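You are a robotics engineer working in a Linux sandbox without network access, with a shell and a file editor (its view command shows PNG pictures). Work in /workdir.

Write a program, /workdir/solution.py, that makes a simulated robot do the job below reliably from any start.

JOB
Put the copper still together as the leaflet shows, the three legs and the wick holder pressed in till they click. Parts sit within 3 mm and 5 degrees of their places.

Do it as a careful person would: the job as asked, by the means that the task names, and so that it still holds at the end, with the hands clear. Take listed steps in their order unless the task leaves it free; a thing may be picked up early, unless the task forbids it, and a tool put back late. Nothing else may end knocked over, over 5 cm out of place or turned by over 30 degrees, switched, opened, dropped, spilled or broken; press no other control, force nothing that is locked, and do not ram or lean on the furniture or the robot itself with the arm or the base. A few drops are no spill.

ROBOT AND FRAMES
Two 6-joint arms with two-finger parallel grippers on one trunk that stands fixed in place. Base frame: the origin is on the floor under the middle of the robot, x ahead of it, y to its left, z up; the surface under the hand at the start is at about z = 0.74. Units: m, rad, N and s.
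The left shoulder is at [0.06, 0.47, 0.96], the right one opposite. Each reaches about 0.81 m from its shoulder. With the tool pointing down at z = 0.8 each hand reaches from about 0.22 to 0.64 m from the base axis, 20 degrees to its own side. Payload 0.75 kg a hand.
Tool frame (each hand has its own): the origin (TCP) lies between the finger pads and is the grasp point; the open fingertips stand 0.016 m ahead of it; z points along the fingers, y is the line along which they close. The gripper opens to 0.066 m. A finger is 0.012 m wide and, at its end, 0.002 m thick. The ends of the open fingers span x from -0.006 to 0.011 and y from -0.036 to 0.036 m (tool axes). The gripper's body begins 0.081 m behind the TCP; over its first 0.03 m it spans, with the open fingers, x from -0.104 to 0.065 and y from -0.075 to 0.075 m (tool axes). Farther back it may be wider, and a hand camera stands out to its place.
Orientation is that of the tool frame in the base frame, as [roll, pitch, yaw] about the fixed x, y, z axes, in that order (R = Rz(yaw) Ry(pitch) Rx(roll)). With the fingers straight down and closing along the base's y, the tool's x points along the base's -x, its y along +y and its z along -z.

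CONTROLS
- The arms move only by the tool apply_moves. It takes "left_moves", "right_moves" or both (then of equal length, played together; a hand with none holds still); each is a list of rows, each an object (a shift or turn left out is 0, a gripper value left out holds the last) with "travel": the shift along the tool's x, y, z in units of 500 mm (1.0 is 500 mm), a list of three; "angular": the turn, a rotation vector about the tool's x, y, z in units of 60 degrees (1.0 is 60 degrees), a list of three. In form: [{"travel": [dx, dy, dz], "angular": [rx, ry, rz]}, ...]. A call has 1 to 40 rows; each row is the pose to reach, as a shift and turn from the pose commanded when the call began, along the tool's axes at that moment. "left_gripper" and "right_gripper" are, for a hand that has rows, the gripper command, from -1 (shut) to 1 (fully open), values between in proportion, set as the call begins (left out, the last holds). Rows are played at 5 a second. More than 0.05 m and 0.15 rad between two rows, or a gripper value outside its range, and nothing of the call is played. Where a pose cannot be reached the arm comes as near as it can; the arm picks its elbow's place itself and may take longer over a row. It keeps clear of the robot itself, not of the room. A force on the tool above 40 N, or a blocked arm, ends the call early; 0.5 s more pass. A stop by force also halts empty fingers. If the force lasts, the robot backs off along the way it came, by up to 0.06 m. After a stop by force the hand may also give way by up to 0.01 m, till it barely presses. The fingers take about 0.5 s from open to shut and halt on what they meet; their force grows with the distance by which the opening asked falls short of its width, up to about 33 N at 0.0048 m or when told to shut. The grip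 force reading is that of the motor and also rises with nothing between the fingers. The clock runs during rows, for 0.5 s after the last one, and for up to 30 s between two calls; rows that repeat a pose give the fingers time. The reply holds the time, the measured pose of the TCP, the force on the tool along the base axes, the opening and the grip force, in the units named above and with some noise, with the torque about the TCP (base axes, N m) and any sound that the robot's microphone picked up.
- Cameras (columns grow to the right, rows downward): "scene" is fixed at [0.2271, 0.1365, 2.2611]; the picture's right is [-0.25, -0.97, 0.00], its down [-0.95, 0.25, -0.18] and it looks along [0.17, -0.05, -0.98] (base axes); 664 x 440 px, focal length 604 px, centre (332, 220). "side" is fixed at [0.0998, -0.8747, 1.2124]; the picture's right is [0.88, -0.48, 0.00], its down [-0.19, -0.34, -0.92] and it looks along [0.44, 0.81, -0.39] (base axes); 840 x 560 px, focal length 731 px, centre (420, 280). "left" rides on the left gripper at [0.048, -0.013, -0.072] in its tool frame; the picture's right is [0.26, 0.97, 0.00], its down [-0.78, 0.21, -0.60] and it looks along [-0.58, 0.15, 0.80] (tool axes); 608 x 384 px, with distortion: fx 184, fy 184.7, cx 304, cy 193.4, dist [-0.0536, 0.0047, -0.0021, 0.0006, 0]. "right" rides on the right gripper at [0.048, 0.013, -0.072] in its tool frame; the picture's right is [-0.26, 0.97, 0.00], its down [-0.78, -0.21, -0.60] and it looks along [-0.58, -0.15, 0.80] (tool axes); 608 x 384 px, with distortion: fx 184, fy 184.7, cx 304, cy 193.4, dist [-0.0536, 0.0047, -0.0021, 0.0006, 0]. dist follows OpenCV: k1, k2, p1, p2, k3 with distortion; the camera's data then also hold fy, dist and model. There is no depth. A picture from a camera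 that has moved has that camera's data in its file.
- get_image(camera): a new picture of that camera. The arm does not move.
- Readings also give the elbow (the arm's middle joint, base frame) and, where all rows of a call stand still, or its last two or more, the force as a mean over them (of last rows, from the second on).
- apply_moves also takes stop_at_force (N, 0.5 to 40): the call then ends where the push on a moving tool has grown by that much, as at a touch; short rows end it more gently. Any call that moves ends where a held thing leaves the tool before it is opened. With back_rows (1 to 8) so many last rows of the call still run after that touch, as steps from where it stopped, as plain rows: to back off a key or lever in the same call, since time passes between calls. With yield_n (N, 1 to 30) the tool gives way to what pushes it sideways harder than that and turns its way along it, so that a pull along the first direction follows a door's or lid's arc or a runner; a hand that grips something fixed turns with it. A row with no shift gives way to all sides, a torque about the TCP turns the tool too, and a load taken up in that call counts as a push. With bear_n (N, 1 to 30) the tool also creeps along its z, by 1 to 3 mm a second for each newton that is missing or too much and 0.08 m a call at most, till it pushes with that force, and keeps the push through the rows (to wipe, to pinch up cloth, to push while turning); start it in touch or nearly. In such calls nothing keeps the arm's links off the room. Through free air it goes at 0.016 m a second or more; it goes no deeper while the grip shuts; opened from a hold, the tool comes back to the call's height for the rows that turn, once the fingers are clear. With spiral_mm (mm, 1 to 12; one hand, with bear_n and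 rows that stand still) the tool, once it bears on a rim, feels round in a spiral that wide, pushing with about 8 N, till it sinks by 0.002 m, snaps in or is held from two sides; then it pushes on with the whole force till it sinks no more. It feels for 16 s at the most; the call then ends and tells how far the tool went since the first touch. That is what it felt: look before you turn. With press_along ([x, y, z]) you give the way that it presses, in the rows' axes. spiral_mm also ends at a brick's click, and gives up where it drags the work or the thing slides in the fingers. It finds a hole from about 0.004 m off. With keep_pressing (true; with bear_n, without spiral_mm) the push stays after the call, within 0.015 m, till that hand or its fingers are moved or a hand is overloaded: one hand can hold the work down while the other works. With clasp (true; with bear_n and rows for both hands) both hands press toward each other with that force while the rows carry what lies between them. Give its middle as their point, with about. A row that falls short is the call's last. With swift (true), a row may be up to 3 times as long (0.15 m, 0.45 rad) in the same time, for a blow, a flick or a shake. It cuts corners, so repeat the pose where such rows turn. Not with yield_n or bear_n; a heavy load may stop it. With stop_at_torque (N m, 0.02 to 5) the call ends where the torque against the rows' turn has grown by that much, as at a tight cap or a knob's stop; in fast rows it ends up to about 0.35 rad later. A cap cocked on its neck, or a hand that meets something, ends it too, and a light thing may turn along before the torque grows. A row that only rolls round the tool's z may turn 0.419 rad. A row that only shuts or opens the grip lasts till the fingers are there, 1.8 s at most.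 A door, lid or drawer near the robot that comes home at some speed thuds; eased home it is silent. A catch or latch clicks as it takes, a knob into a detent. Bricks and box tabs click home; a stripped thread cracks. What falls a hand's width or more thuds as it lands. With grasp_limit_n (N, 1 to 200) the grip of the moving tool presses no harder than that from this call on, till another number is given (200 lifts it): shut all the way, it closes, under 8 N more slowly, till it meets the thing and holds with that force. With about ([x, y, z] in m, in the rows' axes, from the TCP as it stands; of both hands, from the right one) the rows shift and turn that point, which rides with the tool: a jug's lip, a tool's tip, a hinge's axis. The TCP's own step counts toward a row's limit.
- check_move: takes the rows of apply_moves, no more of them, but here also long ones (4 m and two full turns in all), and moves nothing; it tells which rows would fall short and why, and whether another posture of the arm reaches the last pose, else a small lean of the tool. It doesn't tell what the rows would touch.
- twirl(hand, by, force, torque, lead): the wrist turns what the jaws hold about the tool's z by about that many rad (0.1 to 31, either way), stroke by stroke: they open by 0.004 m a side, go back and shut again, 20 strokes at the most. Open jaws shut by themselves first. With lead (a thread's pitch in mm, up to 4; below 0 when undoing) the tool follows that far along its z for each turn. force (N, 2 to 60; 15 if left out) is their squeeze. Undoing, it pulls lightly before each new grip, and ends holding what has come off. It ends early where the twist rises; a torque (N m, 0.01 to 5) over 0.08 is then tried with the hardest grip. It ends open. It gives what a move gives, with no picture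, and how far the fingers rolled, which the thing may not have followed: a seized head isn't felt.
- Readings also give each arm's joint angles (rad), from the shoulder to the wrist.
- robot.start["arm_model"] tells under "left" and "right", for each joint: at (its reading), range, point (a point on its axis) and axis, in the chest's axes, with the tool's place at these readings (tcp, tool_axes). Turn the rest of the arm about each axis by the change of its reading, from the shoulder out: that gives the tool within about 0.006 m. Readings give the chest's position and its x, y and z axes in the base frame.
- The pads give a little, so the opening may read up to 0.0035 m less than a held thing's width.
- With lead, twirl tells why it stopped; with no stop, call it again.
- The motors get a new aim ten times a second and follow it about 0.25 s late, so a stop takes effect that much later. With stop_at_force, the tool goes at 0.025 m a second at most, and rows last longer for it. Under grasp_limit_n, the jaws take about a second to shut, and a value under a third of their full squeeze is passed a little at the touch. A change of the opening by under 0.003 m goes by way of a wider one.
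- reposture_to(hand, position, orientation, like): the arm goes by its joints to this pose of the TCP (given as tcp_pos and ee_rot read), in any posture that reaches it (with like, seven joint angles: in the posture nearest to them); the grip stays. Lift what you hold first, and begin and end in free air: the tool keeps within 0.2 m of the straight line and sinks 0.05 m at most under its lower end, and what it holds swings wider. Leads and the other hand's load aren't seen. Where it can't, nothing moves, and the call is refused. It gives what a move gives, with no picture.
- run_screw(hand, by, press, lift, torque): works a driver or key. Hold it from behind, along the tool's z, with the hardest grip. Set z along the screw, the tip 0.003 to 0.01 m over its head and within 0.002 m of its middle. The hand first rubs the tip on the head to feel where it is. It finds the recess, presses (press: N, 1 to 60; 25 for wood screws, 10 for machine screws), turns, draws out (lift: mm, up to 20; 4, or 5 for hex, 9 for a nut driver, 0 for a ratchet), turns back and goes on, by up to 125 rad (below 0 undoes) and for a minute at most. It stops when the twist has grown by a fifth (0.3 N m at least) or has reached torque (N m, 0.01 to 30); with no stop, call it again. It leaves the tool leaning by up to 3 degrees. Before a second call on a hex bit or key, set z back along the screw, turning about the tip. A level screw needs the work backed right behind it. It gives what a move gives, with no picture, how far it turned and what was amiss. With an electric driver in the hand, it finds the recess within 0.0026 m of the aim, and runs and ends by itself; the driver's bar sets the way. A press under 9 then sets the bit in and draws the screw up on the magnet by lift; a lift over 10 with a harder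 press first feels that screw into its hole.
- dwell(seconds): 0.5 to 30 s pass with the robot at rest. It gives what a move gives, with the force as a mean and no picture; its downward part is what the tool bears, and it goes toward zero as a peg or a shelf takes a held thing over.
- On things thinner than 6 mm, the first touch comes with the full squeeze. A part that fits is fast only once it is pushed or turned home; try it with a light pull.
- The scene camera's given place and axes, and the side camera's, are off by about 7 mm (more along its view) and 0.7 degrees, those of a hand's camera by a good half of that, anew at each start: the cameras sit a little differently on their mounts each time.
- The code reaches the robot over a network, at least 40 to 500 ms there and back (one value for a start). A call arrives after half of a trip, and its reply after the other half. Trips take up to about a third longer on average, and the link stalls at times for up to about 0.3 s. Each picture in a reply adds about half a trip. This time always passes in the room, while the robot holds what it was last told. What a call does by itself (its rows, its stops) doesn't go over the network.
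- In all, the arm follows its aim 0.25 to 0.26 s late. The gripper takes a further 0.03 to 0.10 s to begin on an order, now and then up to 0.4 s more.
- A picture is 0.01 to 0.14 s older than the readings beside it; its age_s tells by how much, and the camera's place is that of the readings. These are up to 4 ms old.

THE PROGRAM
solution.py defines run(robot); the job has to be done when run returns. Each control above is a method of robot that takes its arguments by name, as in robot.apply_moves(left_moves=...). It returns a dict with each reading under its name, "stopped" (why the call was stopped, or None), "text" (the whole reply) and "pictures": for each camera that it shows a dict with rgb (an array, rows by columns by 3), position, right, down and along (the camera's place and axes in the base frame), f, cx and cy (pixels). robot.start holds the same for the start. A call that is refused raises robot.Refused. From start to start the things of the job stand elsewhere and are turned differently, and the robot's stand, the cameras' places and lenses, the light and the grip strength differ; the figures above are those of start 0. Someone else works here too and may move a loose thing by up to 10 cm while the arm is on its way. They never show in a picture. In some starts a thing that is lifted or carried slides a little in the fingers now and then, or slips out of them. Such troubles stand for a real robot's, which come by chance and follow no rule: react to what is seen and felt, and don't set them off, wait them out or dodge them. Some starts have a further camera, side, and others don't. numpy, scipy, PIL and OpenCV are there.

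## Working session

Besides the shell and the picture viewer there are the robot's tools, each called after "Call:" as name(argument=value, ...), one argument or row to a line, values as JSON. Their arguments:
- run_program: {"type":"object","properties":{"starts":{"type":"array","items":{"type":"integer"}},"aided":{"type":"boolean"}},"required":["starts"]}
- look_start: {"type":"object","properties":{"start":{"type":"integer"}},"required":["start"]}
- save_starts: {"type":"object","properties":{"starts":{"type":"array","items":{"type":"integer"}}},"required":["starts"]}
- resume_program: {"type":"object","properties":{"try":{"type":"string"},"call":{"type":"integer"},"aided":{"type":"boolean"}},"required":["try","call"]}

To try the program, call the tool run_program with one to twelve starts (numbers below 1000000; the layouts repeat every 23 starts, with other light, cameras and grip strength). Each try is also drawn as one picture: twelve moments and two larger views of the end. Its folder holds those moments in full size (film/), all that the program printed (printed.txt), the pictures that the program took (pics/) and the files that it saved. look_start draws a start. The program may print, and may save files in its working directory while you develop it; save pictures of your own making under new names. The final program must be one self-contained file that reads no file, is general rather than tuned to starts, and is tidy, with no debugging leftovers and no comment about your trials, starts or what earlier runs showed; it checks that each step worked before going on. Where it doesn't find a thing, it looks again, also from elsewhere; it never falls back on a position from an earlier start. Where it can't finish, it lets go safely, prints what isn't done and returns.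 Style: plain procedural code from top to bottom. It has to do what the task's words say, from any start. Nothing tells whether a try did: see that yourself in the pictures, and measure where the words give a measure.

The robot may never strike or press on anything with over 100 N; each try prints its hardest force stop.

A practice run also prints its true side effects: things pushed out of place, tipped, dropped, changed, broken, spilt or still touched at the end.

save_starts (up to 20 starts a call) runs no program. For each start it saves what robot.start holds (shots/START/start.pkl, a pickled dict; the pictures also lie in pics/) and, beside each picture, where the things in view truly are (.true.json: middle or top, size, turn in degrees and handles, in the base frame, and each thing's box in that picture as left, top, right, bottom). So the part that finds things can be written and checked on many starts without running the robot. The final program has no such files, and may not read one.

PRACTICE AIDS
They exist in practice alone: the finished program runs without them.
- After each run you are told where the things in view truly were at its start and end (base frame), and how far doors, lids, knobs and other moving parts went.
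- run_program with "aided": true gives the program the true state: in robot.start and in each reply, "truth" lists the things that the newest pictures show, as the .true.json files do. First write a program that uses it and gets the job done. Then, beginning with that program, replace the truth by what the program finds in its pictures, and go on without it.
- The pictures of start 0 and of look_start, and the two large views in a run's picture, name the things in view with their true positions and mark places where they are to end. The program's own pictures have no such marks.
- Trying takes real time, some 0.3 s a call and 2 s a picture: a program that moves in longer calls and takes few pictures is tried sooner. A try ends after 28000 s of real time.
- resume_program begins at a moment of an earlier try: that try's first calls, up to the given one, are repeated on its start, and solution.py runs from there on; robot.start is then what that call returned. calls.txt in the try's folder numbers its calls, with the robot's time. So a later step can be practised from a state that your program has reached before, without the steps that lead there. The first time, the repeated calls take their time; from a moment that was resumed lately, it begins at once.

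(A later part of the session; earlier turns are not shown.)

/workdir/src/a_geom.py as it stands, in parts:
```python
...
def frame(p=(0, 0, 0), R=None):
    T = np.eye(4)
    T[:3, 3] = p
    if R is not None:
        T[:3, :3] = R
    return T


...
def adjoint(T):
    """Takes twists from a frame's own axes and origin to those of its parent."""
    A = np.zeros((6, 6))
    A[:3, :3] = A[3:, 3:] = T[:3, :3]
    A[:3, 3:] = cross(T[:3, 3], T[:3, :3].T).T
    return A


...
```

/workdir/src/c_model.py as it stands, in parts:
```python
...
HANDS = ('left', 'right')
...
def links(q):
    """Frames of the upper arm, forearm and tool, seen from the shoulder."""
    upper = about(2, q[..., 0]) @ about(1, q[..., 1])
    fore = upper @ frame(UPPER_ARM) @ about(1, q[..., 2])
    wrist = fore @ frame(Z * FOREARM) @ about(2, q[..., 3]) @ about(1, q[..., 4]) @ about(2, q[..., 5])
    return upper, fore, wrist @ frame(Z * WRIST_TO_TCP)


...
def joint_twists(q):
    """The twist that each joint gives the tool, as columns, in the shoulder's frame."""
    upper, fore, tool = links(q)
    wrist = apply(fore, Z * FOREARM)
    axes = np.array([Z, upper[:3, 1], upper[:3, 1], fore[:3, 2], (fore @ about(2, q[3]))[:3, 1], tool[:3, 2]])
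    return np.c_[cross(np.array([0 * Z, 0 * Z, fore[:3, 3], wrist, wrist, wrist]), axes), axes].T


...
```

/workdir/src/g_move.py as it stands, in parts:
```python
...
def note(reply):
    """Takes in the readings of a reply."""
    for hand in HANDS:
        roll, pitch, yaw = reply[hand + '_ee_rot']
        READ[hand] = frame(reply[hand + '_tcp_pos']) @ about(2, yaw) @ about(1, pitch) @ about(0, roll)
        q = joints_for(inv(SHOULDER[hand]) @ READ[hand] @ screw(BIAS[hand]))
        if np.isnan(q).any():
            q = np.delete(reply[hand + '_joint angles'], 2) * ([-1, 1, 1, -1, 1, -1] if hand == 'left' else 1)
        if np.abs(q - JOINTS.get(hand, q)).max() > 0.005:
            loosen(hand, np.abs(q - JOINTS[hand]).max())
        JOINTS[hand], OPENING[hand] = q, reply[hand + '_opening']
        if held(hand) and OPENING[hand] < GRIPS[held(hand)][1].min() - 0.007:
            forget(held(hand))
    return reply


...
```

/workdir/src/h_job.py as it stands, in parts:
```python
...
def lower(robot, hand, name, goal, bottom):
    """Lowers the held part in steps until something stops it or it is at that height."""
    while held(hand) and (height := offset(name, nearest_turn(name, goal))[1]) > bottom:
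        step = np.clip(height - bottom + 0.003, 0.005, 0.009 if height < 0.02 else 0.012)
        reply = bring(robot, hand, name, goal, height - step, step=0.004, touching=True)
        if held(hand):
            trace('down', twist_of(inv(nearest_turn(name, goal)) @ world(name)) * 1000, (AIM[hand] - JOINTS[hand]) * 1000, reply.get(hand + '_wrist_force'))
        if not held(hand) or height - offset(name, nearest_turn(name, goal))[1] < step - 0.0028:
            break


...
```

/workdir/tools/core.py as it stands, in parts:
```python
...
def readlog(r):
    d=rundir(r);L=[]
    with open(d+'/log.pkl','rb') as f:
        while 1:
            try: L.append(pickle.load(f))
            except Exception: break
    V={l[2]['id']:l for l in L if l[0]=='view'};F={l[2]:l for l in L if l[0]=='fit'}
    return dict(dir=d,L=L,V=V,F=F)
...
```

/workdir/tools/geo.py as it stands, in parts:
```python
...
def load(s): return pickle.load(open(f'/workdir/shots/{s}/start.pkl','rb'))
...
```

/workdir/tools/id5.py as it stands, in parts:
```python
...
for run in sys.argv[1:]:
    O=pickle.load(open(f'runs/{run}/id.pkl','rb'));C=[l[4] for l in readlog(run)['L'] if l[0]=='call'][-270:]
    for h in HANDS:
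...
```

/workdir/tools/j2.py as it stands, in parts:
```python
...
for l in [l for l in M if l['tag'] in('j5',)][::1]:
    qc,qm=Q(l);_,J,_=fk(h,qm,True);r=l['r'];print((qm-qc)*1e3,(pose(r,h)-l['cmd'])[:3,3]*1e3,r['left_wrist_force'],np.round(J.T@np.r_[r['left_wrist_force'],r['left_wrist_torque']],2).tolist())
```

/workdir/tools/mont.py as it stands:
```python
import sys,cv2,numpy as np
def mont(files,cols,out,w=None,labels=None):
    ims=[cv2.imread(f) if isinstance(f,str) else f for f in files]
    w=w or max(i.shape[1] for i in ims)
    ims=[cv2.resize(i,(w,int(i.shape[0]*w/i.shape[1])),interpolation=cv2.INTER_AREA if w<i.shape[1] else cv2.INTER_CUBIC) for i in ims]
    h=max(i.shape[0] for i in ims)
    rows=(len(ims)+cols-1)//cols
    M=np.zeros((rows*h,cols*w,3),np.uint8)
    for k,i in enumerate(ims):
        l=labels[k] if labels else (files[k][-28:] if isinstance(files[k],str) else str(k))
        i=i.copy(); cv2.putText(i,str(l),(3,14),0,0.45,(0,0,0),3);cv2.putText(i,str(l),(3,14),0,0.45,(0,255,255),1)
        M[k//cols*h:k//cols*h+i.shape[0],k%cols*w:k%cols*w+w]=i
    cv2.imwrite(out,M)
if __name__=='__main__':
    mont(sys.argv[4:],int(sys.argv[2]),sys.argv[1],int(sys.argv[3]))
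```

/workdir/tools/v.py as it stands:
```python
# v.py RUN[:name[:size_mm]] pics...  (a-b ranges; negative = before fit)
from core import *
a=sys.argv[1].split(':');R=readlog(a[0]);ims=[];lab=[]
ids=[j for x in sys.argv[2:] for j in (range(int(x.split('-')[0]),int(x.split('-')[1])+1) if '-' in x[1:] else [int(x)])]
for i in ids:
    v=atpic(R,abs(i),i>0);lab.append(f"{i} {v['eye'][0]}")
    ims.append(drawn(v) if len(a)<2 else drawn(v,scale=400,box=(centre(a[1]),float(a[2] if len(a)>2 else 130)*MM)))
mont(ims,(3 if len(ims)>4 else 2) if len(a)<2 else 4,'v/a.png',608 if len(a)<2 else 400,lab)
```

Call:
run_program(
  starts=[21,4],
  aided=true,
)

```text
start 21: the program ran to its end; ended at 419 s after 186 calls; force stops 1, the hardest at 41 N; side effects: none; picture: runs/014_start21/film.png
truly, at the start (base frame, m): still base middle [0.399, 0.002, 0.827], turned -7.0 degrees; spirit burner middle [0.439, 0.259, 0.767], turned -138.0 degrees; pot ring middle [0.317, 0.312, 0.759], turned -91.0 degrees; copper pot middle [0.326, 0.186, 0.783], turned 82.0 degrees; herb grid middle [0.444, 0.163, 0.761], turned -52.0 degrees; herb column middle [0.701, 0.387, 0.763], turned -65.0 degrees; onion head middle [0.471, -0.296, 0.774], turned -68.0 degrees; catch bottle middle [0.281, -0.117, 0.77], turned -98.0 degrees; porcelain funnel middle [0.543, -0.132, 0.758], turned 147.0 degrees; cooler bracket middle [0.384, -0.491, 0.755], turned 116.0 degrees; cooling pot middle [0.354, -0.142, 0.779], turned 180.0 degrees; cooling coil middle [0.316, -0.311, 0.792], turned 99.0 degrees; swan neck pipe middle [0.541, -0.3, 0.787], turned -89.0 degrees; thermometer middle [0.594, 0.242, 0.751], turned 127.0 degrees; wick holder middle [0.346, 0.458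, 0.754], turned 24.0 degrees; stand leg middle [0.532, 0.341, 0.793], turned -91.0 degrees
truly, at the end (base frame, m): still base middle [0.398, 0.005, 0.827], turned -7.0 degrees; spirit burner middle [0.333, 0.009, 0.777], turned -165.0 degrees; pot ring middle [0.317, 0.312, 0.759], turned -91.0 degrees; copper pot middle [0.326, 0.186, 0.783], turned 82.0 degrees; herb grid middle [0.444, 0.163, 0.761], turned -52.0 degrees; herb column middle [0.701, 0.387, 0.763], turned -65.0 degrees; onion head middle [0.471, -0.296, 0.774], turned -68.0 degrees; catch bottle middle [0.281, -0.117, 0.77], turned -98.0 degrees; porcelain funnel middle [0.543, -0.132, 0.758], turned 147.0 degrees; cooler bracket middle [0.384, -0.491, 0.755], turned 116.0 degrees; cooling pot middle [0.354, -0.142, 0.779], turned 180.0 degrees; cooling coil middle [0.316, -0.311, 0.792], turned 99.0 degrees; swan neck pipe middle [0.541, -0.3, 0.787], turned -89.0 degrees; thermometer middle [0.594, 0.242, 0.751], turned 127.0 degrees; wick holder middle [0.333, 0.008, 0.802], turned -34.0 degrees; stand leg middle [0.532, 0.342, 0.793], turned -95.0 degrees
Not done: the first leg and the parts after it.
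calls 186 pics 85 cpu 152 wall 631 mem 393

start 4: the program ran to its end; ended at 403 s after 147 calls; force stops 0; side effects: still base is still touched; picture: runs/014_start4/film.png
truly, at the start (base frame, m): still base middle [0.538, 0.029, 0.827], turned -91.0 degrees; spirit burner middle [0.711, 0.327, 0.759], turned 87.0 degrees; pot ring middle [0.357, 0.428, 0.759], turned -90.0 degrees; copper pot middle [0.334, 0.277, 0.783], turned 42.0 degrees; herb grid middle [0.33, 0.158, 0.753], turned -164.0 degrees; herb column middle [0.442, 0.253, 0.771], turned 102.0 degrees; onion head middle [0.414, -0.169, 0.774], turned -122.0 degrees; catch bottle middle [0.31, -0.237, 0.778], turned 98.0 degrees; porcelain funnel middle [0.443, -0.401, 0.758], turned 82.0 degrees; cooler bracket middle [0.356, 0.002, 0.755], turned -114.0 degrees; cooling pot middle [0.677, -0.215, 0.779], turned 76.0 degrees; cooling coil middle [0.359, -0.405, 0.788], turned -160.0 degrees; swan neck pipe middle [0.595, -0.255, 0.787], turned -90.0 degrees; thermometer middle [0.53, 0.475, 0.759], turned 97.0 degrees; wick holder middle [0.688, 0.383, 0.754], turned -76.0 degrees; stand leg middle [0.572, 0.461, 0.793], turned -90.0 degrees
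truly, at the end (base frame, m): still base middle [0.538, 0.028, 0.827], turned -91.0 degrees; spirit burner middle [0.522, 0.12, 0.783], turned 73.0 degrees; pot ring middle [0.357, 0.428, 0.759], turned -90.0 degrees; copper pot middle [0.334, 0.277, 0.783], turned 42.0 degrees; herb grid middle [0.33, 0.158, 0.753], turned -164.0 degrees; herb column middle [0.442, 0.253, 0.771], turned 102.0 degrees; onion head middle [0.414, -0.169, 0.774], turned -122.0 degrees; catch bottle middle [0.31, -0.237, 0.778], turned 98.0 degrees; porcelain funnel middle [0.443, -0.401, 0.758], turned 82.0 degrees; cooler bracket middle [0.356, 0.002, 0.755], turned -114.0 degrees; cooling pot middle [0.677, -0.215, 0.779], turned 76.0 degrees; cooling coil middle [0.359, -0.405, 0.788], turned -160.0 degrees; swan neck pipe middle [0.595, -0.255, 0.787], turned -90.0 degrees; thermometer middle [0.53, 0.475, 0.759], turned 97.0 degrees; wick holder middle [0.521, 0.12, 0.808], turned -138.0 degrees; stand leg middle [0.572, 0.461, 0.793], turned -90.0 degrees
Not done: the wick holder and the parts after it.
calls 147 pics 65 cpu 199 wall 599 mem 380
```

```bash
cd /workdir; grep -v "tour\|recognise" runs/014_start21/trace.txt | cut -c1-220
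```

```text
[34 p16 96s] plan burner left -2.16 False
[36 p17 131s] pick burner 0.57 [ -3.9   6.6  40.6 -14.3 -17.6  -0.7]
[38 p18 133s] pick burner 0.61 [ 2.   0.1 25.8 -1.1 -1.9  0.7]
[40 p19 135s] pick burner 0.53 [ 1.  -0.2  0.5 -0.5 -0.6  0.7]
[41 p19 137s] shut 46.7 23.7
[43 p20 139s] lifted 46.7 0.59 [-0.1  0.1 -0.4 -3.3  0.2 -0. ]
[47 p22 152s] check 0.47 0.66 0.66 [  3.6  -1.7  24.8   4.3 -10.8   0. ]
[50 p24 155s] check 0.51 0.68 0.68 [-3.1  2.4 11.8  9.8  5.8  0. ]
[53 p26 157s] check 0.51 0.67 0.67 [-2.3  2.7  5.3  7.3  8.9 -0. ]
[56 p28 159s] check 0.53 0.67 0.67 [-0.   0.3  7.3 -1.9  2.4  0. ]
[57 p28 161s] down [-0.7  0.8 -1.3  3.4  4.   0. ] [ -2.4  19.1   6.4   1.4 -10.5  -2. ] [-0.4, 0.8, 6.6]
[58 p28 163s] down [-0.2  0.5 -1.5  2.3  2.2 -0. ] [ -1.1  32.8   9.7  -2.1 -25.6   4.5] [-3.6, 5.3, 14.0]
[60 p30 163s] check 0.49 0.67 0.67 [-0.2  0.7 -1.6  1.6  2.7 -0. ]
[65 p32 168s] check 0.56 0.67 0.67 [-0.5  0.5 -1.4  1.7 10.6 -0. ]
[65 p32 168s] PLACED burner 0.67 -1.44 0.61 on base [-65.3  -3.4  16.6] on support [-65.3  -3.4  16.6]
[65 p32 168s] plan wick holder left -3.05 False
[67 p33 177s] pick wick holder 0.46 [  2.9   3.4  54.1 -17.3  13.5   2.1]
[69 p34 179s] pick wick holder 0.54 [ -3.5   0.9  20.2  -2.8 -12.4   5.9]
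[71 p35 181s] pick wick holder 0.53 [-0.6 -0.2 -1.2  2.2 -3.2 -6.7]
[72 p35 183s] shut 22.8 24.7
[74 p36 185s] lifted 22.8 0.53 [ -0.2   0.2  -0.1  -4.3 -18.2  -0. ]
[78 p38 194s] check 0.43 0.56 0.71 [ -1.   -1.6  21.  -16.4  17.2   0. ]
[81 p40 197s] wider wick holder 0.4 0.39 -0.29
[81 p40 197s] check 0.4 0.55 0.7 [ 0.6  2.  17.2 -0.9  5.6  0. ]
[84 p42 200s] wider wick holder 0.4 0.4 -0.38
[84 p42 200s] check 0.4 0.51 0.68 [-0.6  1.7 10.8 -0.6  0.4  0. ]
[87 p44 203s] wider wick holder 0.39 0.39 -0.13
[87 p44 203s] check 0.39 0.52 0.69 [-1.8  1.1 11.2  1.6  6.  -0. ]
[90 p46 206s] wider wick holder 0.39 0.39 -0.09
[90 p46 206s] check 0.39 0.52 0.69 [-1.1  0.7 11.6  2.3  3.6 -0. ]
[92 p46 210s] down [ 0.8  0.   6.3  0.1 -2.3 -0. ] [  0.6  22.6  10.2  -2.1 -10.    2.5] [1.6, -1.3, 6.2]
[94 p48 210s] wider wick holder 0.38 0.38 -0.24
[94 p48 210s] check 0.38 0.52 0.69 [ 0.5  0.   6.2  1.  -2.8  0. ]
[97 p50 214s] wider burner 0.29 0.51 12.25
[97 p50 214s] wider wick holder 0.39 0.38 -0.4
[97 p50 214s] check 0.39 0.51 0.69 [ 0.3  0.1  5.4 -1.7  6.2 -0. ]
[98 p50 218s] down [ 2.1 -0.4  2.3 -1.8 -7.7 -0. ] [ -1.7  26.2  12.7   3.6 -10.6  -3. ] [2.3, -1.6, 7.4]
[100 p52 218s] wider wick holder 0.39 0.39 -0.01
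[100 p52 218s] check 0.39 0.49 0.7 [ 1.  -0.   2.6 -3.1 -7.2  0. ]
[101 p52 222s] press 8 [  1.5   0.1   0.4  -3.3 -11.9   0. ] [1.5, -0.5, 8.5]
[102 p52 225s] REPLY None ['heard: snap']
[102 p52 225s] press 14 [  2.4  -0.1  -1.9  -3.4 -17.9  -0. ] [-1.2, 2.9, 16.6]
[103 p52 228s] press 22 [  4.2  -0.2  -3.3  -3.5 -27.9   0. ] [-2.8, 7.0, 23.0]
[104 p52 230s] press 30 [  6.4  -0.   -8.9  -3.7 -38.9  -0. ] [-2.6, 6.1, 32.2]
[109 p54 236s] wider wick holder 0.28 0.47 10.13
[109 p54 236s] check 0.47 0.46 0.67 [  1.5  -0.2  -0.6  -3.6 -23.4   0. ]
[109 p54 236s] PLACED wick holder 1.53 -0.6 1.36 on base [-64.5  -5.   47.3] on support [ 1.2 -0.9 29.2]
[109 p54 236s] plan first leg left -1.29 False
[112 p55 246s] pick first leg 0.67 [-7.2  3.3 42.1 -9.4 -0.2 -2.7]
[114 p56 248s] pick first leg 0.71 [-4.3 -1.4 23.8  0.3  3.1  1.9]
[116 p57 250s] pick first leg 0.72 [-1.6 -1.5 -1.2  3.1 -1.8  3.9]
[118 p58 252s] pick first leg 0.7 [-1.   0.2 -0.  -5.  -0.3 -2. ]
[119 p58 254s] shut 14.9 24.0
[121 p59 256s] lifted 14.9 0.58 [ 0.2  0.2  0.1 -1.9  5.4 -0.3]
[125 p61 270s] check 0.58 0.57 0.57 [-0.6  3.9 34.6 16.4  2.3  0. ]
[128 p63 273s] check 0.58 0.58 0.58 [-0.  -1.  19.2 -3.4  2.4 -0. ]
[131 p65 274s] check 0.57 0.58 0.58 [ 0.4 -0.6 16.9 -2.9  1.7  0. ]
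[132 p65 277s] down [-0.7  0.1  8.2 -2.2  2.4  0. ] [ 0.3 17.6  8.8  1.9 -9.1 -1.5] [2.4, -3.5, 2.8]
[133 p65 278s] REPLY None ['heard: snap']
[133 p65 278s] down [-1.   0.2  1.2  0.4  3.3  0. ] [ -1.8  21.6   7.2  -2.5 -10.5  -4.9] [2.6, -4.0, 9.6]
[134 p65 280s] down [-0.6  0.5  1.1  1.1  1.5  0. ] [ -1.3  31.9  12.2  -3.7 -23.9  -1.8] [-2.1, 2.8, 15.4]
[136 p67 280s] check 0.62 0.55 0.55 [-0.8  0.5  1.1  1.9  2.5 -0. ]
[137 p67 283s] press 8 [-0.8  0.4  1.2  1.8  2.9  0. ] [-2.3, 4.2, 12.2]
[138 p67 286s] press 14 [-0.9  0.5  1.1  1.8  2.9 -0. ] [-0.1, -0.3, 15.4]
[139 p67 288s] press 22 [  3.7   2.4  -6.7  11.7 -10.6  -0. ] [-2.2, 4.4, 18.9]
[140 p67 291s] press 30 [ 14.9   6.8 -33.3  31.4 -43.6   0. ] [1.1, -1.8, 27.2]
[142 p67 293s] REPLY stopped in row 1 (left hand): the force on the tool passed its limit at 41 N (the readings are from after the stop); the commanded pose is now the measured one ['heard: pop', 'stops so far: 1, the ha
[143 p67 295s] REPLY None ['stops so far: 1, the hardest at 41 N']
[144 p67 304s] REPLY None ['stops so far: 1, the hardest at 41 N']
[145 p67 312s] REPLY None ['stops so far: 1, the hardest at 41 N']
[147 p68 318s] REPLY None ['stops so far: 1, the hardest at 41 N']
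[149 p69 322s] REPLY None ['stops so far: 1, the hardest at 41 N']
[151 p70 326s] REPLY None ['stops so far: 1, the hardest at 41 N']
[153 p71 332s] REPLY None ['stops so far: 1, the hardest at 41 N']
[155 p72 338s] REPLY None ['stops so far: 1, the hardest at 41 N']
[157 p73 342s] REPLY None ['stops so far: 1, the hardest at 41 N']
[159 p74 347s] REPLY None ['stops so far: 1, the hardest at 41 N']
[161 p75 350s] REPLY None ['stops so far: 1, the hardest at 41 N']
[163 p76 354s] REPLY None ['stops so far: 1, the hardest at 41 N']
[165 p77 357s] REPLY None ['stops so far: 1, the hardest at 41 N']
[167 p78 366s] REPLY None ['stops so far: 1, the hardest at 41 N']
[168 p78 374s] REPLY None ['stops so far: 1, the hardest at 41 N']
[170 p79 379s] REPLY None ['stops so far: 1, the hardest at 41 N']
[172 p80 384s] REPLY None ['stops so far: 1, the hardest at 41 N']
[173 p81 384s] plan first leg left -2.29 False
[174 p81 388s] REPLY None ['heard: thud', 'stops so far: 1, the hardest at 41 N']
[175 p81 391s] REPLY None ['stops so far: 1, the hardest at 41 N']
[176 p82 391s] pick first leg 0.76 [ -2.    0.8  44.2  -3.9 -12.1  -0.3]
[177 p82 393s] REPLY None ['stops so far: 1, the hardest at 41 N']
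[178 p83 393s] pick first leg 0 [ 2.  -0.2 25.9  0.5  8.4 -3.8]
[179 p83 395s] REPLY None ['stops so far: 1, the hardest at 41 N']
[180 p84 395s] pick first leg 0 [ 0.  -1.2  0.7  5.   1.1  4.3]
[181 p84 397s] REPLY None ['stops so far: 1, the hardest at 41 N']
[181 p84 397s] shut 14.7 24.0
[182 p84 399s] REPLY None ['stops so far: 1, the hardest at 41 N']
[183 p85 399s] lifted 14.7 0.64 [-0.7  0.3 -0.  15.7 -7.  -0. ]
[184 p85 406s] REPLY None ['stops so far: 1, the hardest at 41 N']
[185 p85 412s] REPLY None ['stops so far: 1, the hardest at 41 N']
[185 p85 412s] no room to place
[185 p85 412s] no room to place
[185 p85 412s] no room to place
[185 p85 412s] no room to place
[185 p85 412s] no room to place
[185 p85 412s] no room to place
[185 p85 412s] no room to place
[185 p85 412s] no room to place
[185 p85 412s] no room to place
[185 p85 412s] no room to place
[185 p85 412s] no room to place
[185 p85 412s] no room to place
[185 p85 412s] no room to place
[185 p85 412s] no room to place
[185 p85 412s] no room to place
[185 p85 412s] no room to place
[185 p85 412s] no room to place
[185 p85 412s] no room to place
[185 p85 412s] no room to place
[185 p85 412s] no room to place
[185 p85 412s] no room to place
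[185 p85 412s] no room to place
[185 p85 412s] no room to place
[185 p85 412s] no room to place
[185 p85 412s] no room to place
[185 p85 412s] no room to place
[185 p85 412s] no room to place
[185 p85 412s] no room to place
[185 p85 412s] no room to place
[185 p85 412s] no room to place
[185 p85 412s] no room to place
[185 p85 412s] no room to place
[185 p85 412s] no room to place
[185 p85 412s] no room to place
[185 p85 412s] no room to place
[185 p85 412s] no room to place
[185 p85 412s] no room to place
[185 p85 412s] no room to place
[185 p85 412s] no room to place
[185 p85 412s] no room to place
[185 p85 412s] no room to place
[185 p85 412s] no room to place
[185 p85 412s] no room to place
[185 p85 412s] no room to place
[185 p85 412s] no room to place
[185 p85 412s] no room to place
[185 p85 412s] no room to place
[185 p85 412s] no room to place
[185 p85 412s] no room to place
[185 p85 412s] no room to place
[185 p85 412s] no room to place
[185 p85 412s] no room to place
[185 p85 412s] no room to place
[185 p85 412s] no room to place
[185 p85 412s] no room to place
[185 p85 412s] no room to place
[185 p85 412s] no room to place
[185 p85 412s] no room to place
[185 p85 412s] no room to place
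[185 p85 412s] no room to place
[185 p85 412s] no room to place
[185 p85 412s] no room to place
[185 p85 412s] no room to place
[185 p85 412s] no room to place
[185 p85 412s] no room to place
[185 p85 412s] no room to place
[185 p85 412s] no room to place
[185 p85 412s] no room to place
[185 p85 412s] no room to place
[185 p85 412s] no room to place
[185 p85 412s] no room to place
[185 p85 412s] no room to place
[185 p85 412s] no room to place
[185 p85 412s] no room to place
[185 p85 412s] no room to place
[185 p85 412s] no room to place
[185 p85 412s] no room to place
[185 p85 412s] no room to place
[185 p85 412s] no room to place
[185 p85 412s] no room to place
[185 p85 412s] no room to place
[185 p85 412s] no room to place
[185 p85 412s] no room to place
[185 p85 412s] no room to place
[185 p85 412s] no room to place
[185 p85 412s] no room to place
[185 p85 412s] no room to place
[185 p85 412s] no room to place
[185 p85 412s] no room to place
[185 p85 412s] no room to place
[185 p85 412s] plan first leg left -1.01 False
[186 p85 418s] REPLY None ['stops so far: 1, the hardest at 41 N']
```

```bash
cd /workdir; grep -v "tour\|recognise" runs/014_start4/trace.txt | cut -c1-220
```

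```text
[70 p32 211s] plan burner left -3.26 False
[72 p33 248s] pick burner 0.46 [ 17.2   4.3  32.2 -12.3 -21.2   2.7]
[74 p34 250s] pick burner 0.48 [10.3  0.8 20.6 -3.1 -3.8 -0.3]
[76 p35 252s] pick burner 0.52 [ 0.7 -0.2 -0.7  3.4  7.1 -0.7]
[77 p35 254s] shut 46.5 33.5
[79 p36 257s] lifted 46.5 0.57 [-0.3 -0.  -0.   2.6  1.7 -1.5]
[84 p38 277s] check 0.45 0.5 0.5 [-0.2  0.5 27.7 22.8 -4.1 -0. ]
[87 p40 280s] check 0.46 0.51 0.51 [ 0.9  0.6 14.4 -1.9 -3.8  0. ]
[90 p42 282s] check 0.45 0.51 0.51 [ 0.2  0.5  8.  -2.7 -0.8  0. ]
[91 p42 284s] down [ 0.8 -0.3 -0.5 -3.8 -0.  -0. ] [-3.4 18.9 -3.2  8.3 -2.9 -7.1] [-2.7, 3.5, 2.0]
[92 p42 286s] down [  1.9  -1.1  -1.4  -3.1 -12.2  -0. ] [-1.6 33.6 -0.4 -2.7 -4.8 -5. ] [-8.6, 7.3, 13.9]
[94 p44 286s] check 0.46 0.5 0.5 [ 0.4 -0.5 -1.1  7.9  5.3  0. ]
[99 p46 292s] check 0.49 0.53 0.53 [ 0.2 -0.1 -0.5 13.2  3.9  0. ]
[99 p46 292s] PLACED burner 0.17 -0.5 0.79 on base [-64.9  -3.8  17.5] on support [-64.9  -3.8  17.5]
[108 p50 322s] plan wick holder left -5.55 False
[110 p51 327s] pick wick holder 0.5 [12.3  1.  44.1 -1.  -5.8  2.2]
[112 p52 329s] pick wick holder 0.57 [11.5 -0.2 23.8  0.8  1.1  2. ]
[114 p53 331s] pick wick holder 0.59 [ 1.4 -0.4  1.8  0.8  4.9 -6. ]
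[116 p54 333s] pick wick holder 0.59 [ 0.2 -0.   0.  -1.4  1.  -0.4]
[117 p54 335s] shut 22.8 32.8
[119 p55 337s] lifted 22.8 0.58 [ -0.2   0.1  -0.1 -11.2  -7.1   4.1]
[123 p57 353s] check 0.44 0.5 0.58 [-0.9  0.7 27.7 10.9 10.   0. ]
[126 p59 356s] wider wick holder 0.41 0.41 -0.09
[126 p59 356s] check 0.41 0.5 0.59 [-1.   1.4 19.2  4.6  8.6  0. ]
[129 p61 359s] check 0.44 0.49 0.58 [ 0.9  0.2 13.9 -3.3 -1.4  0. ]
[130 p61 362s] down [ 0.3  0.6  7.5 -1.  -5.6 -0. ] [-3.6 24.9  2.   5.3 -1.5 -0. ] [0.5, -0.9, 2.8]
[131 p61 363s] down [ 1.3  0.5  5.6  2.2 -9.2 -0. ] [-2.2 31.5 -0.7  1.6 -5.6  1.3] [-8.7, 5.9, 7.4]
[133 p63 363s] check 0.46 0.42 0.58 [ 0.2  0.1  5.2  0.3 -5.7  0. ]
[134 p63 367s] press 8 [  1.8   0.3   5.1   1.9 -12.2  -0. ] [-7.9, 6.1, 9.8]
[135 p63 369s] REPLY None ['heard: snap']
[135 p63 369s] press 14 [  3.9   0.7   2.9   3.6 -22.6  -0. ] [-8.8, 7.4, 15.5]
[136 p63 372s] press 22 [ 10.3   0.1   2.9   5.4 -49.3   0. ] [-11.4, 7.3, 21.8]
[137 p63 375s] press 30 [ 22.2  -2.4   1.5   9.9 -97.   -0. ] [-13.6, 5.6, 29.6]
[142 p65 379s] wider burner 0.1 0.13 2.11
[142 p65 379s] wider wick holder 0.12 0.16 1.04
[142 p65 379s] check 0.12 0.1 0.48 [  24.2   -2.4    1.7   12.6 -104.6    0. ]
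[142 p65 379s] PLACED wick holder 24.3 1.68 6.03 on base [-44.2  11.3  49.2] on support [ 13.8 -19.9  32.2]
[142 p65 379s] plan wick holder left -3.4 False
[144 p65 394s] plan wick holder left -3.4 False
```

```bash
cd /workdir; export OPENBLAS_NUM_THREADS=1
cat > tools/id6.py <<'E'
from core import *
for run in sys.argv[1:]:
    O=pickle.load(open(f'runs/{run}/id.pkl','rb'));C=[l[4] for l in readlog(run)['L'] if l[0]=='call'][-270:]
    for h in HANDS:
        J=np.array([np.delete(r[h+'_joint angles'],2)*([-1,1,1,-1,1,-1] if h=='left' else 1) for r in C])
        Q=np.array([[r[1][h] for r in o[3]] for o in O]).reshape(-1,6);J=0.6*(J-(J-Q).mean(0))+0.4*Q
        cmd=np.repeat([o[2][h] for o in O],3,0);lag=cmd-J
        tau=np.array([-(adjoint(frame(-links(q)[2][:3,3]))@joint_twists(q)).T@np.r_[r[h+'_wrist_force'],r[h+'_wrist_torque']] for q,r in zip(J,C)])
        k=np.arange(270)%3>0
        f=[np.polyfit(lag[k,j],tau[k,j],1) for j in range(6)]
        print(run,h,'K',np.array([p[0] for p in f]),'Ktls',tau[k].std(0)/lag[k].std(0),'corr',np.array([np.corrcoef(lag[k,j],tau[k,j])[0,1] for j in range(6)]),'mean tau',tau[k].mean(0))
E
python3 tools/id6.py 013_start3 013_start21; grep "tour\|recog" runs/014_start4/trace.txt | cut -c1-200
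```

```text
013_start3 left K [56.57 15.46 88.4  12.91 16.85  2.33] Ktls [173.78  66.57 306.24  45.62 302.94   7.66] corr [0.33 0.23 0.29 0.28 0.06 0.3 ] mean tau [-0.04 -0.18  0.13 -0.01  0.22  0.  ]
013_start3 right K [ 50.51  37.3  132.07  12.16  25.89   3.38] Ktls [150.71  56.46 274.79  41.06 199.1    8.4 ] corr [0.34 0.66 0.48 0.3  0.13 0.4 ] mean tau [-0.01 -0.17  0.11  0.    0.16  0.  ]
013_start21 left K [ 54.52  13.9  169.25  10.56  57.98   2.45] Ktls [164.99  70.44 395.42  39.13 339.58   7.56] corr [0.33 0.2  0.43 0.27 0.17 0.32] mean tau [ 0.03 -0.2   0.14  0.    0.23  0.  ]
013_start21 right K [ 20.09  33.51 199.27  15.1   72.89   2.73] Ktls [158.11  58.94 317.66  38.82 256.89  11.09] corr [0.13 0.57 0.63 0.39 0.28 0.25] mean tau [-0.01 -0.18  0.09 -0.    0.14  0.  ]
[5 p2 24s] tour left {'base': 0.46, 'leaflet': 0.71, 'left tray': 0.27, 'right tray': 0.36}
[7 p3 29s] tour left {'base': 0.43, 'leaflet': 0.65, 'left tray': 0.17, 'right tray': 0.47}
[9 p4 36s] tour left {'leaflet': 0.35, 'left tray': 0.5, 'right tray': 0.14}
[11 p5 40s] tour left {'base': 0.19, 'leaflet': 0.3, 'left tray': 0.44, 'right tray': 0.26}
[14 p6 46s] recognise base 18 0.67
[29 p13 88s] recognise base 53 0.45
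[31 p14 98s] tour left {'base': 0.21, 'leaflet': 0.51, 'left tray': 0.29, 'right tray': 0.16}
[34 p15 103s] recognise base 18 0.67
[49 p22 145s] recognise base 62 0.47
[51 p23 158s] tour left {'base': 0.57, 'leaflet': 0.67, 'left tray': 0.3, 'right tray': 0.29}
[53 p24 162s] tour left {'base': 0.45, 'leaflet': 0.42, 'left tray': 0.35, 'right tray': 0.36}
[56 p25 174s] tour right {'base': 0.39, 'leaflet': 0.4, 'left tray': 0.23, 'right tray': 0.22}
[58 p26 181s] tour right {'base': 0.39, 'leaflet': 0.25, 'right tray': 0.42}
[60 p27 186s] tour right {'leaflet': 0.4, 'right tray': 0.05}
[62 p28 191s] tour right {'base': 0.51, 'leaflet': 0.51, 'right tray': 0.32}
[64 p29 194s] tour right {'base': 0.55, 'leaflet': 0.65, 'left tray': 0.32, 'right tray': 0.34}
[66 p30 201s] tour right {'base': 0.52, 'leaflet': 0.79, 'left tray': 0.32, 'right tray': 0.41}
[68 p31 204s] tour right {'base': 0.55, 'leaflet': 0.51, 'left tray': 0.28, 'right tray': 0.38}
[70 p32 211s] recognise pipe 56 0.33
[70 p32 211s] recognise ring 48 0.52
[70 p32 211s] recognise first leg 55 0.41
[70 p32 211s] recognise second leg 51 0.39
[70 p32 211s] recognise third leg 52 0.42
[70 p32 211s] recognise bracket 97 0.54
[70 p32 211s] recognise coil 61 0.45
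[70 p32 211s] recognise cooling pot 102 0.49
[70 p32 211s] recognise pot 70 0.49
[70 p32 211s] recognise column 103 0.5
[70 p32 211s] recognise onion head 80 0.56
[70 p32 211s] recognise bottle 42 0.5
[70 p32 211s] recognise burner 26 0.38
[70 p32 211s] recognise grid 37 0.54
[70 p32 211s] recognise funnel 0 0
[70 p32 211s] recognise thermometer 19 0.43
[70 p32 211s] recognise wick holder 12 0.4
[108 p50 322s] recognise wick holder 22 0.49
```

```bash
cd /workdir; export OPENBLAS_NUM_THREADS=1; python3 tools/v.py 014_start4 2 3 4 5 25 27
```

```text
(no output)
```

View /workdir/v/a.png

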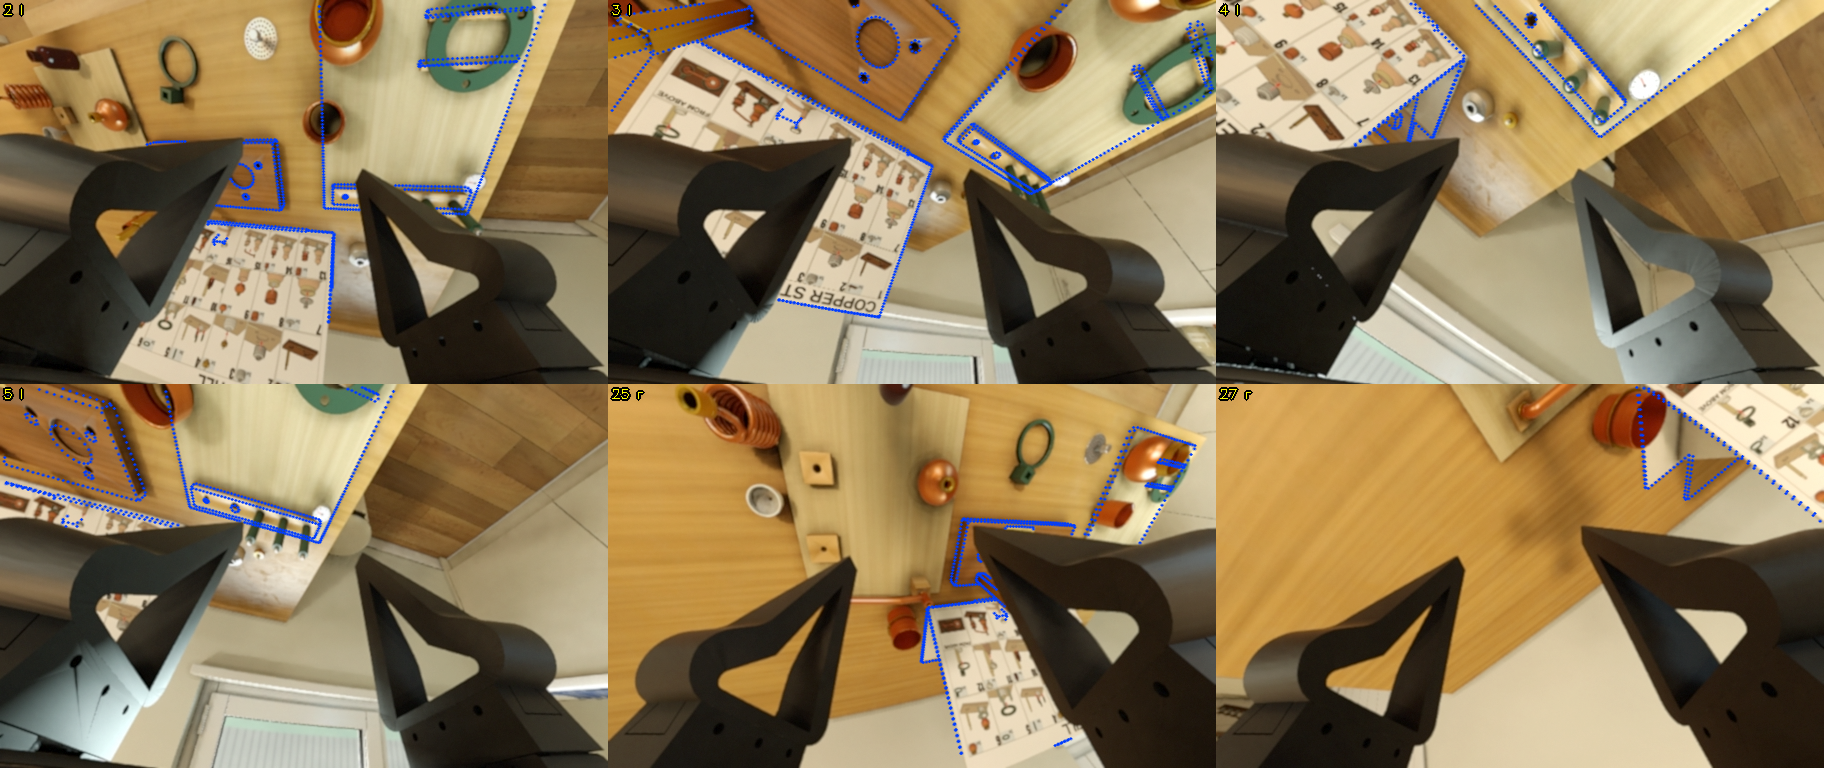

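```bash
cd /workdir; wc -l src/*; ls tools runs
```

```text
  294 src/a_geom.py
   99 src/b_shapes.py
  156 src/c_model.py
  199 src/d_fit.py
  205 src/e_find.py
  279 src/f_plan.py
  257 src/g_move.py
  219 src/h_job.py
 1708 total
runs:
002_start1
004_start0
005_start23
006_start2
006_start24
007_start27
007_start3
008_start27
009_start34
009_start6
009_start8
010_start14
010_start8
011_start21
011_start3
012_start21
012_start3
013_start21
013_start3
014_start21
014_start4

tools:
ba.py
build.sh
core.py
dev.py
devtail.py
e1.py
e2.py
geo.py
id1.py
id2.py
id3.py
id4.py
id5.py
id6.py
j1.py
j2.py
j3.py
kin0.py
m1.py
m2.py
m3.py
m4.py
mont.py
old
t0.py
t1.py
t10.py
t11.py
t12.py
t13.py
t2.py
t3.py
t4.py
t5.py
t6.py
t7.py
t8.py
t9.py
truth.py
v.py
x_id.py
z1.py
```

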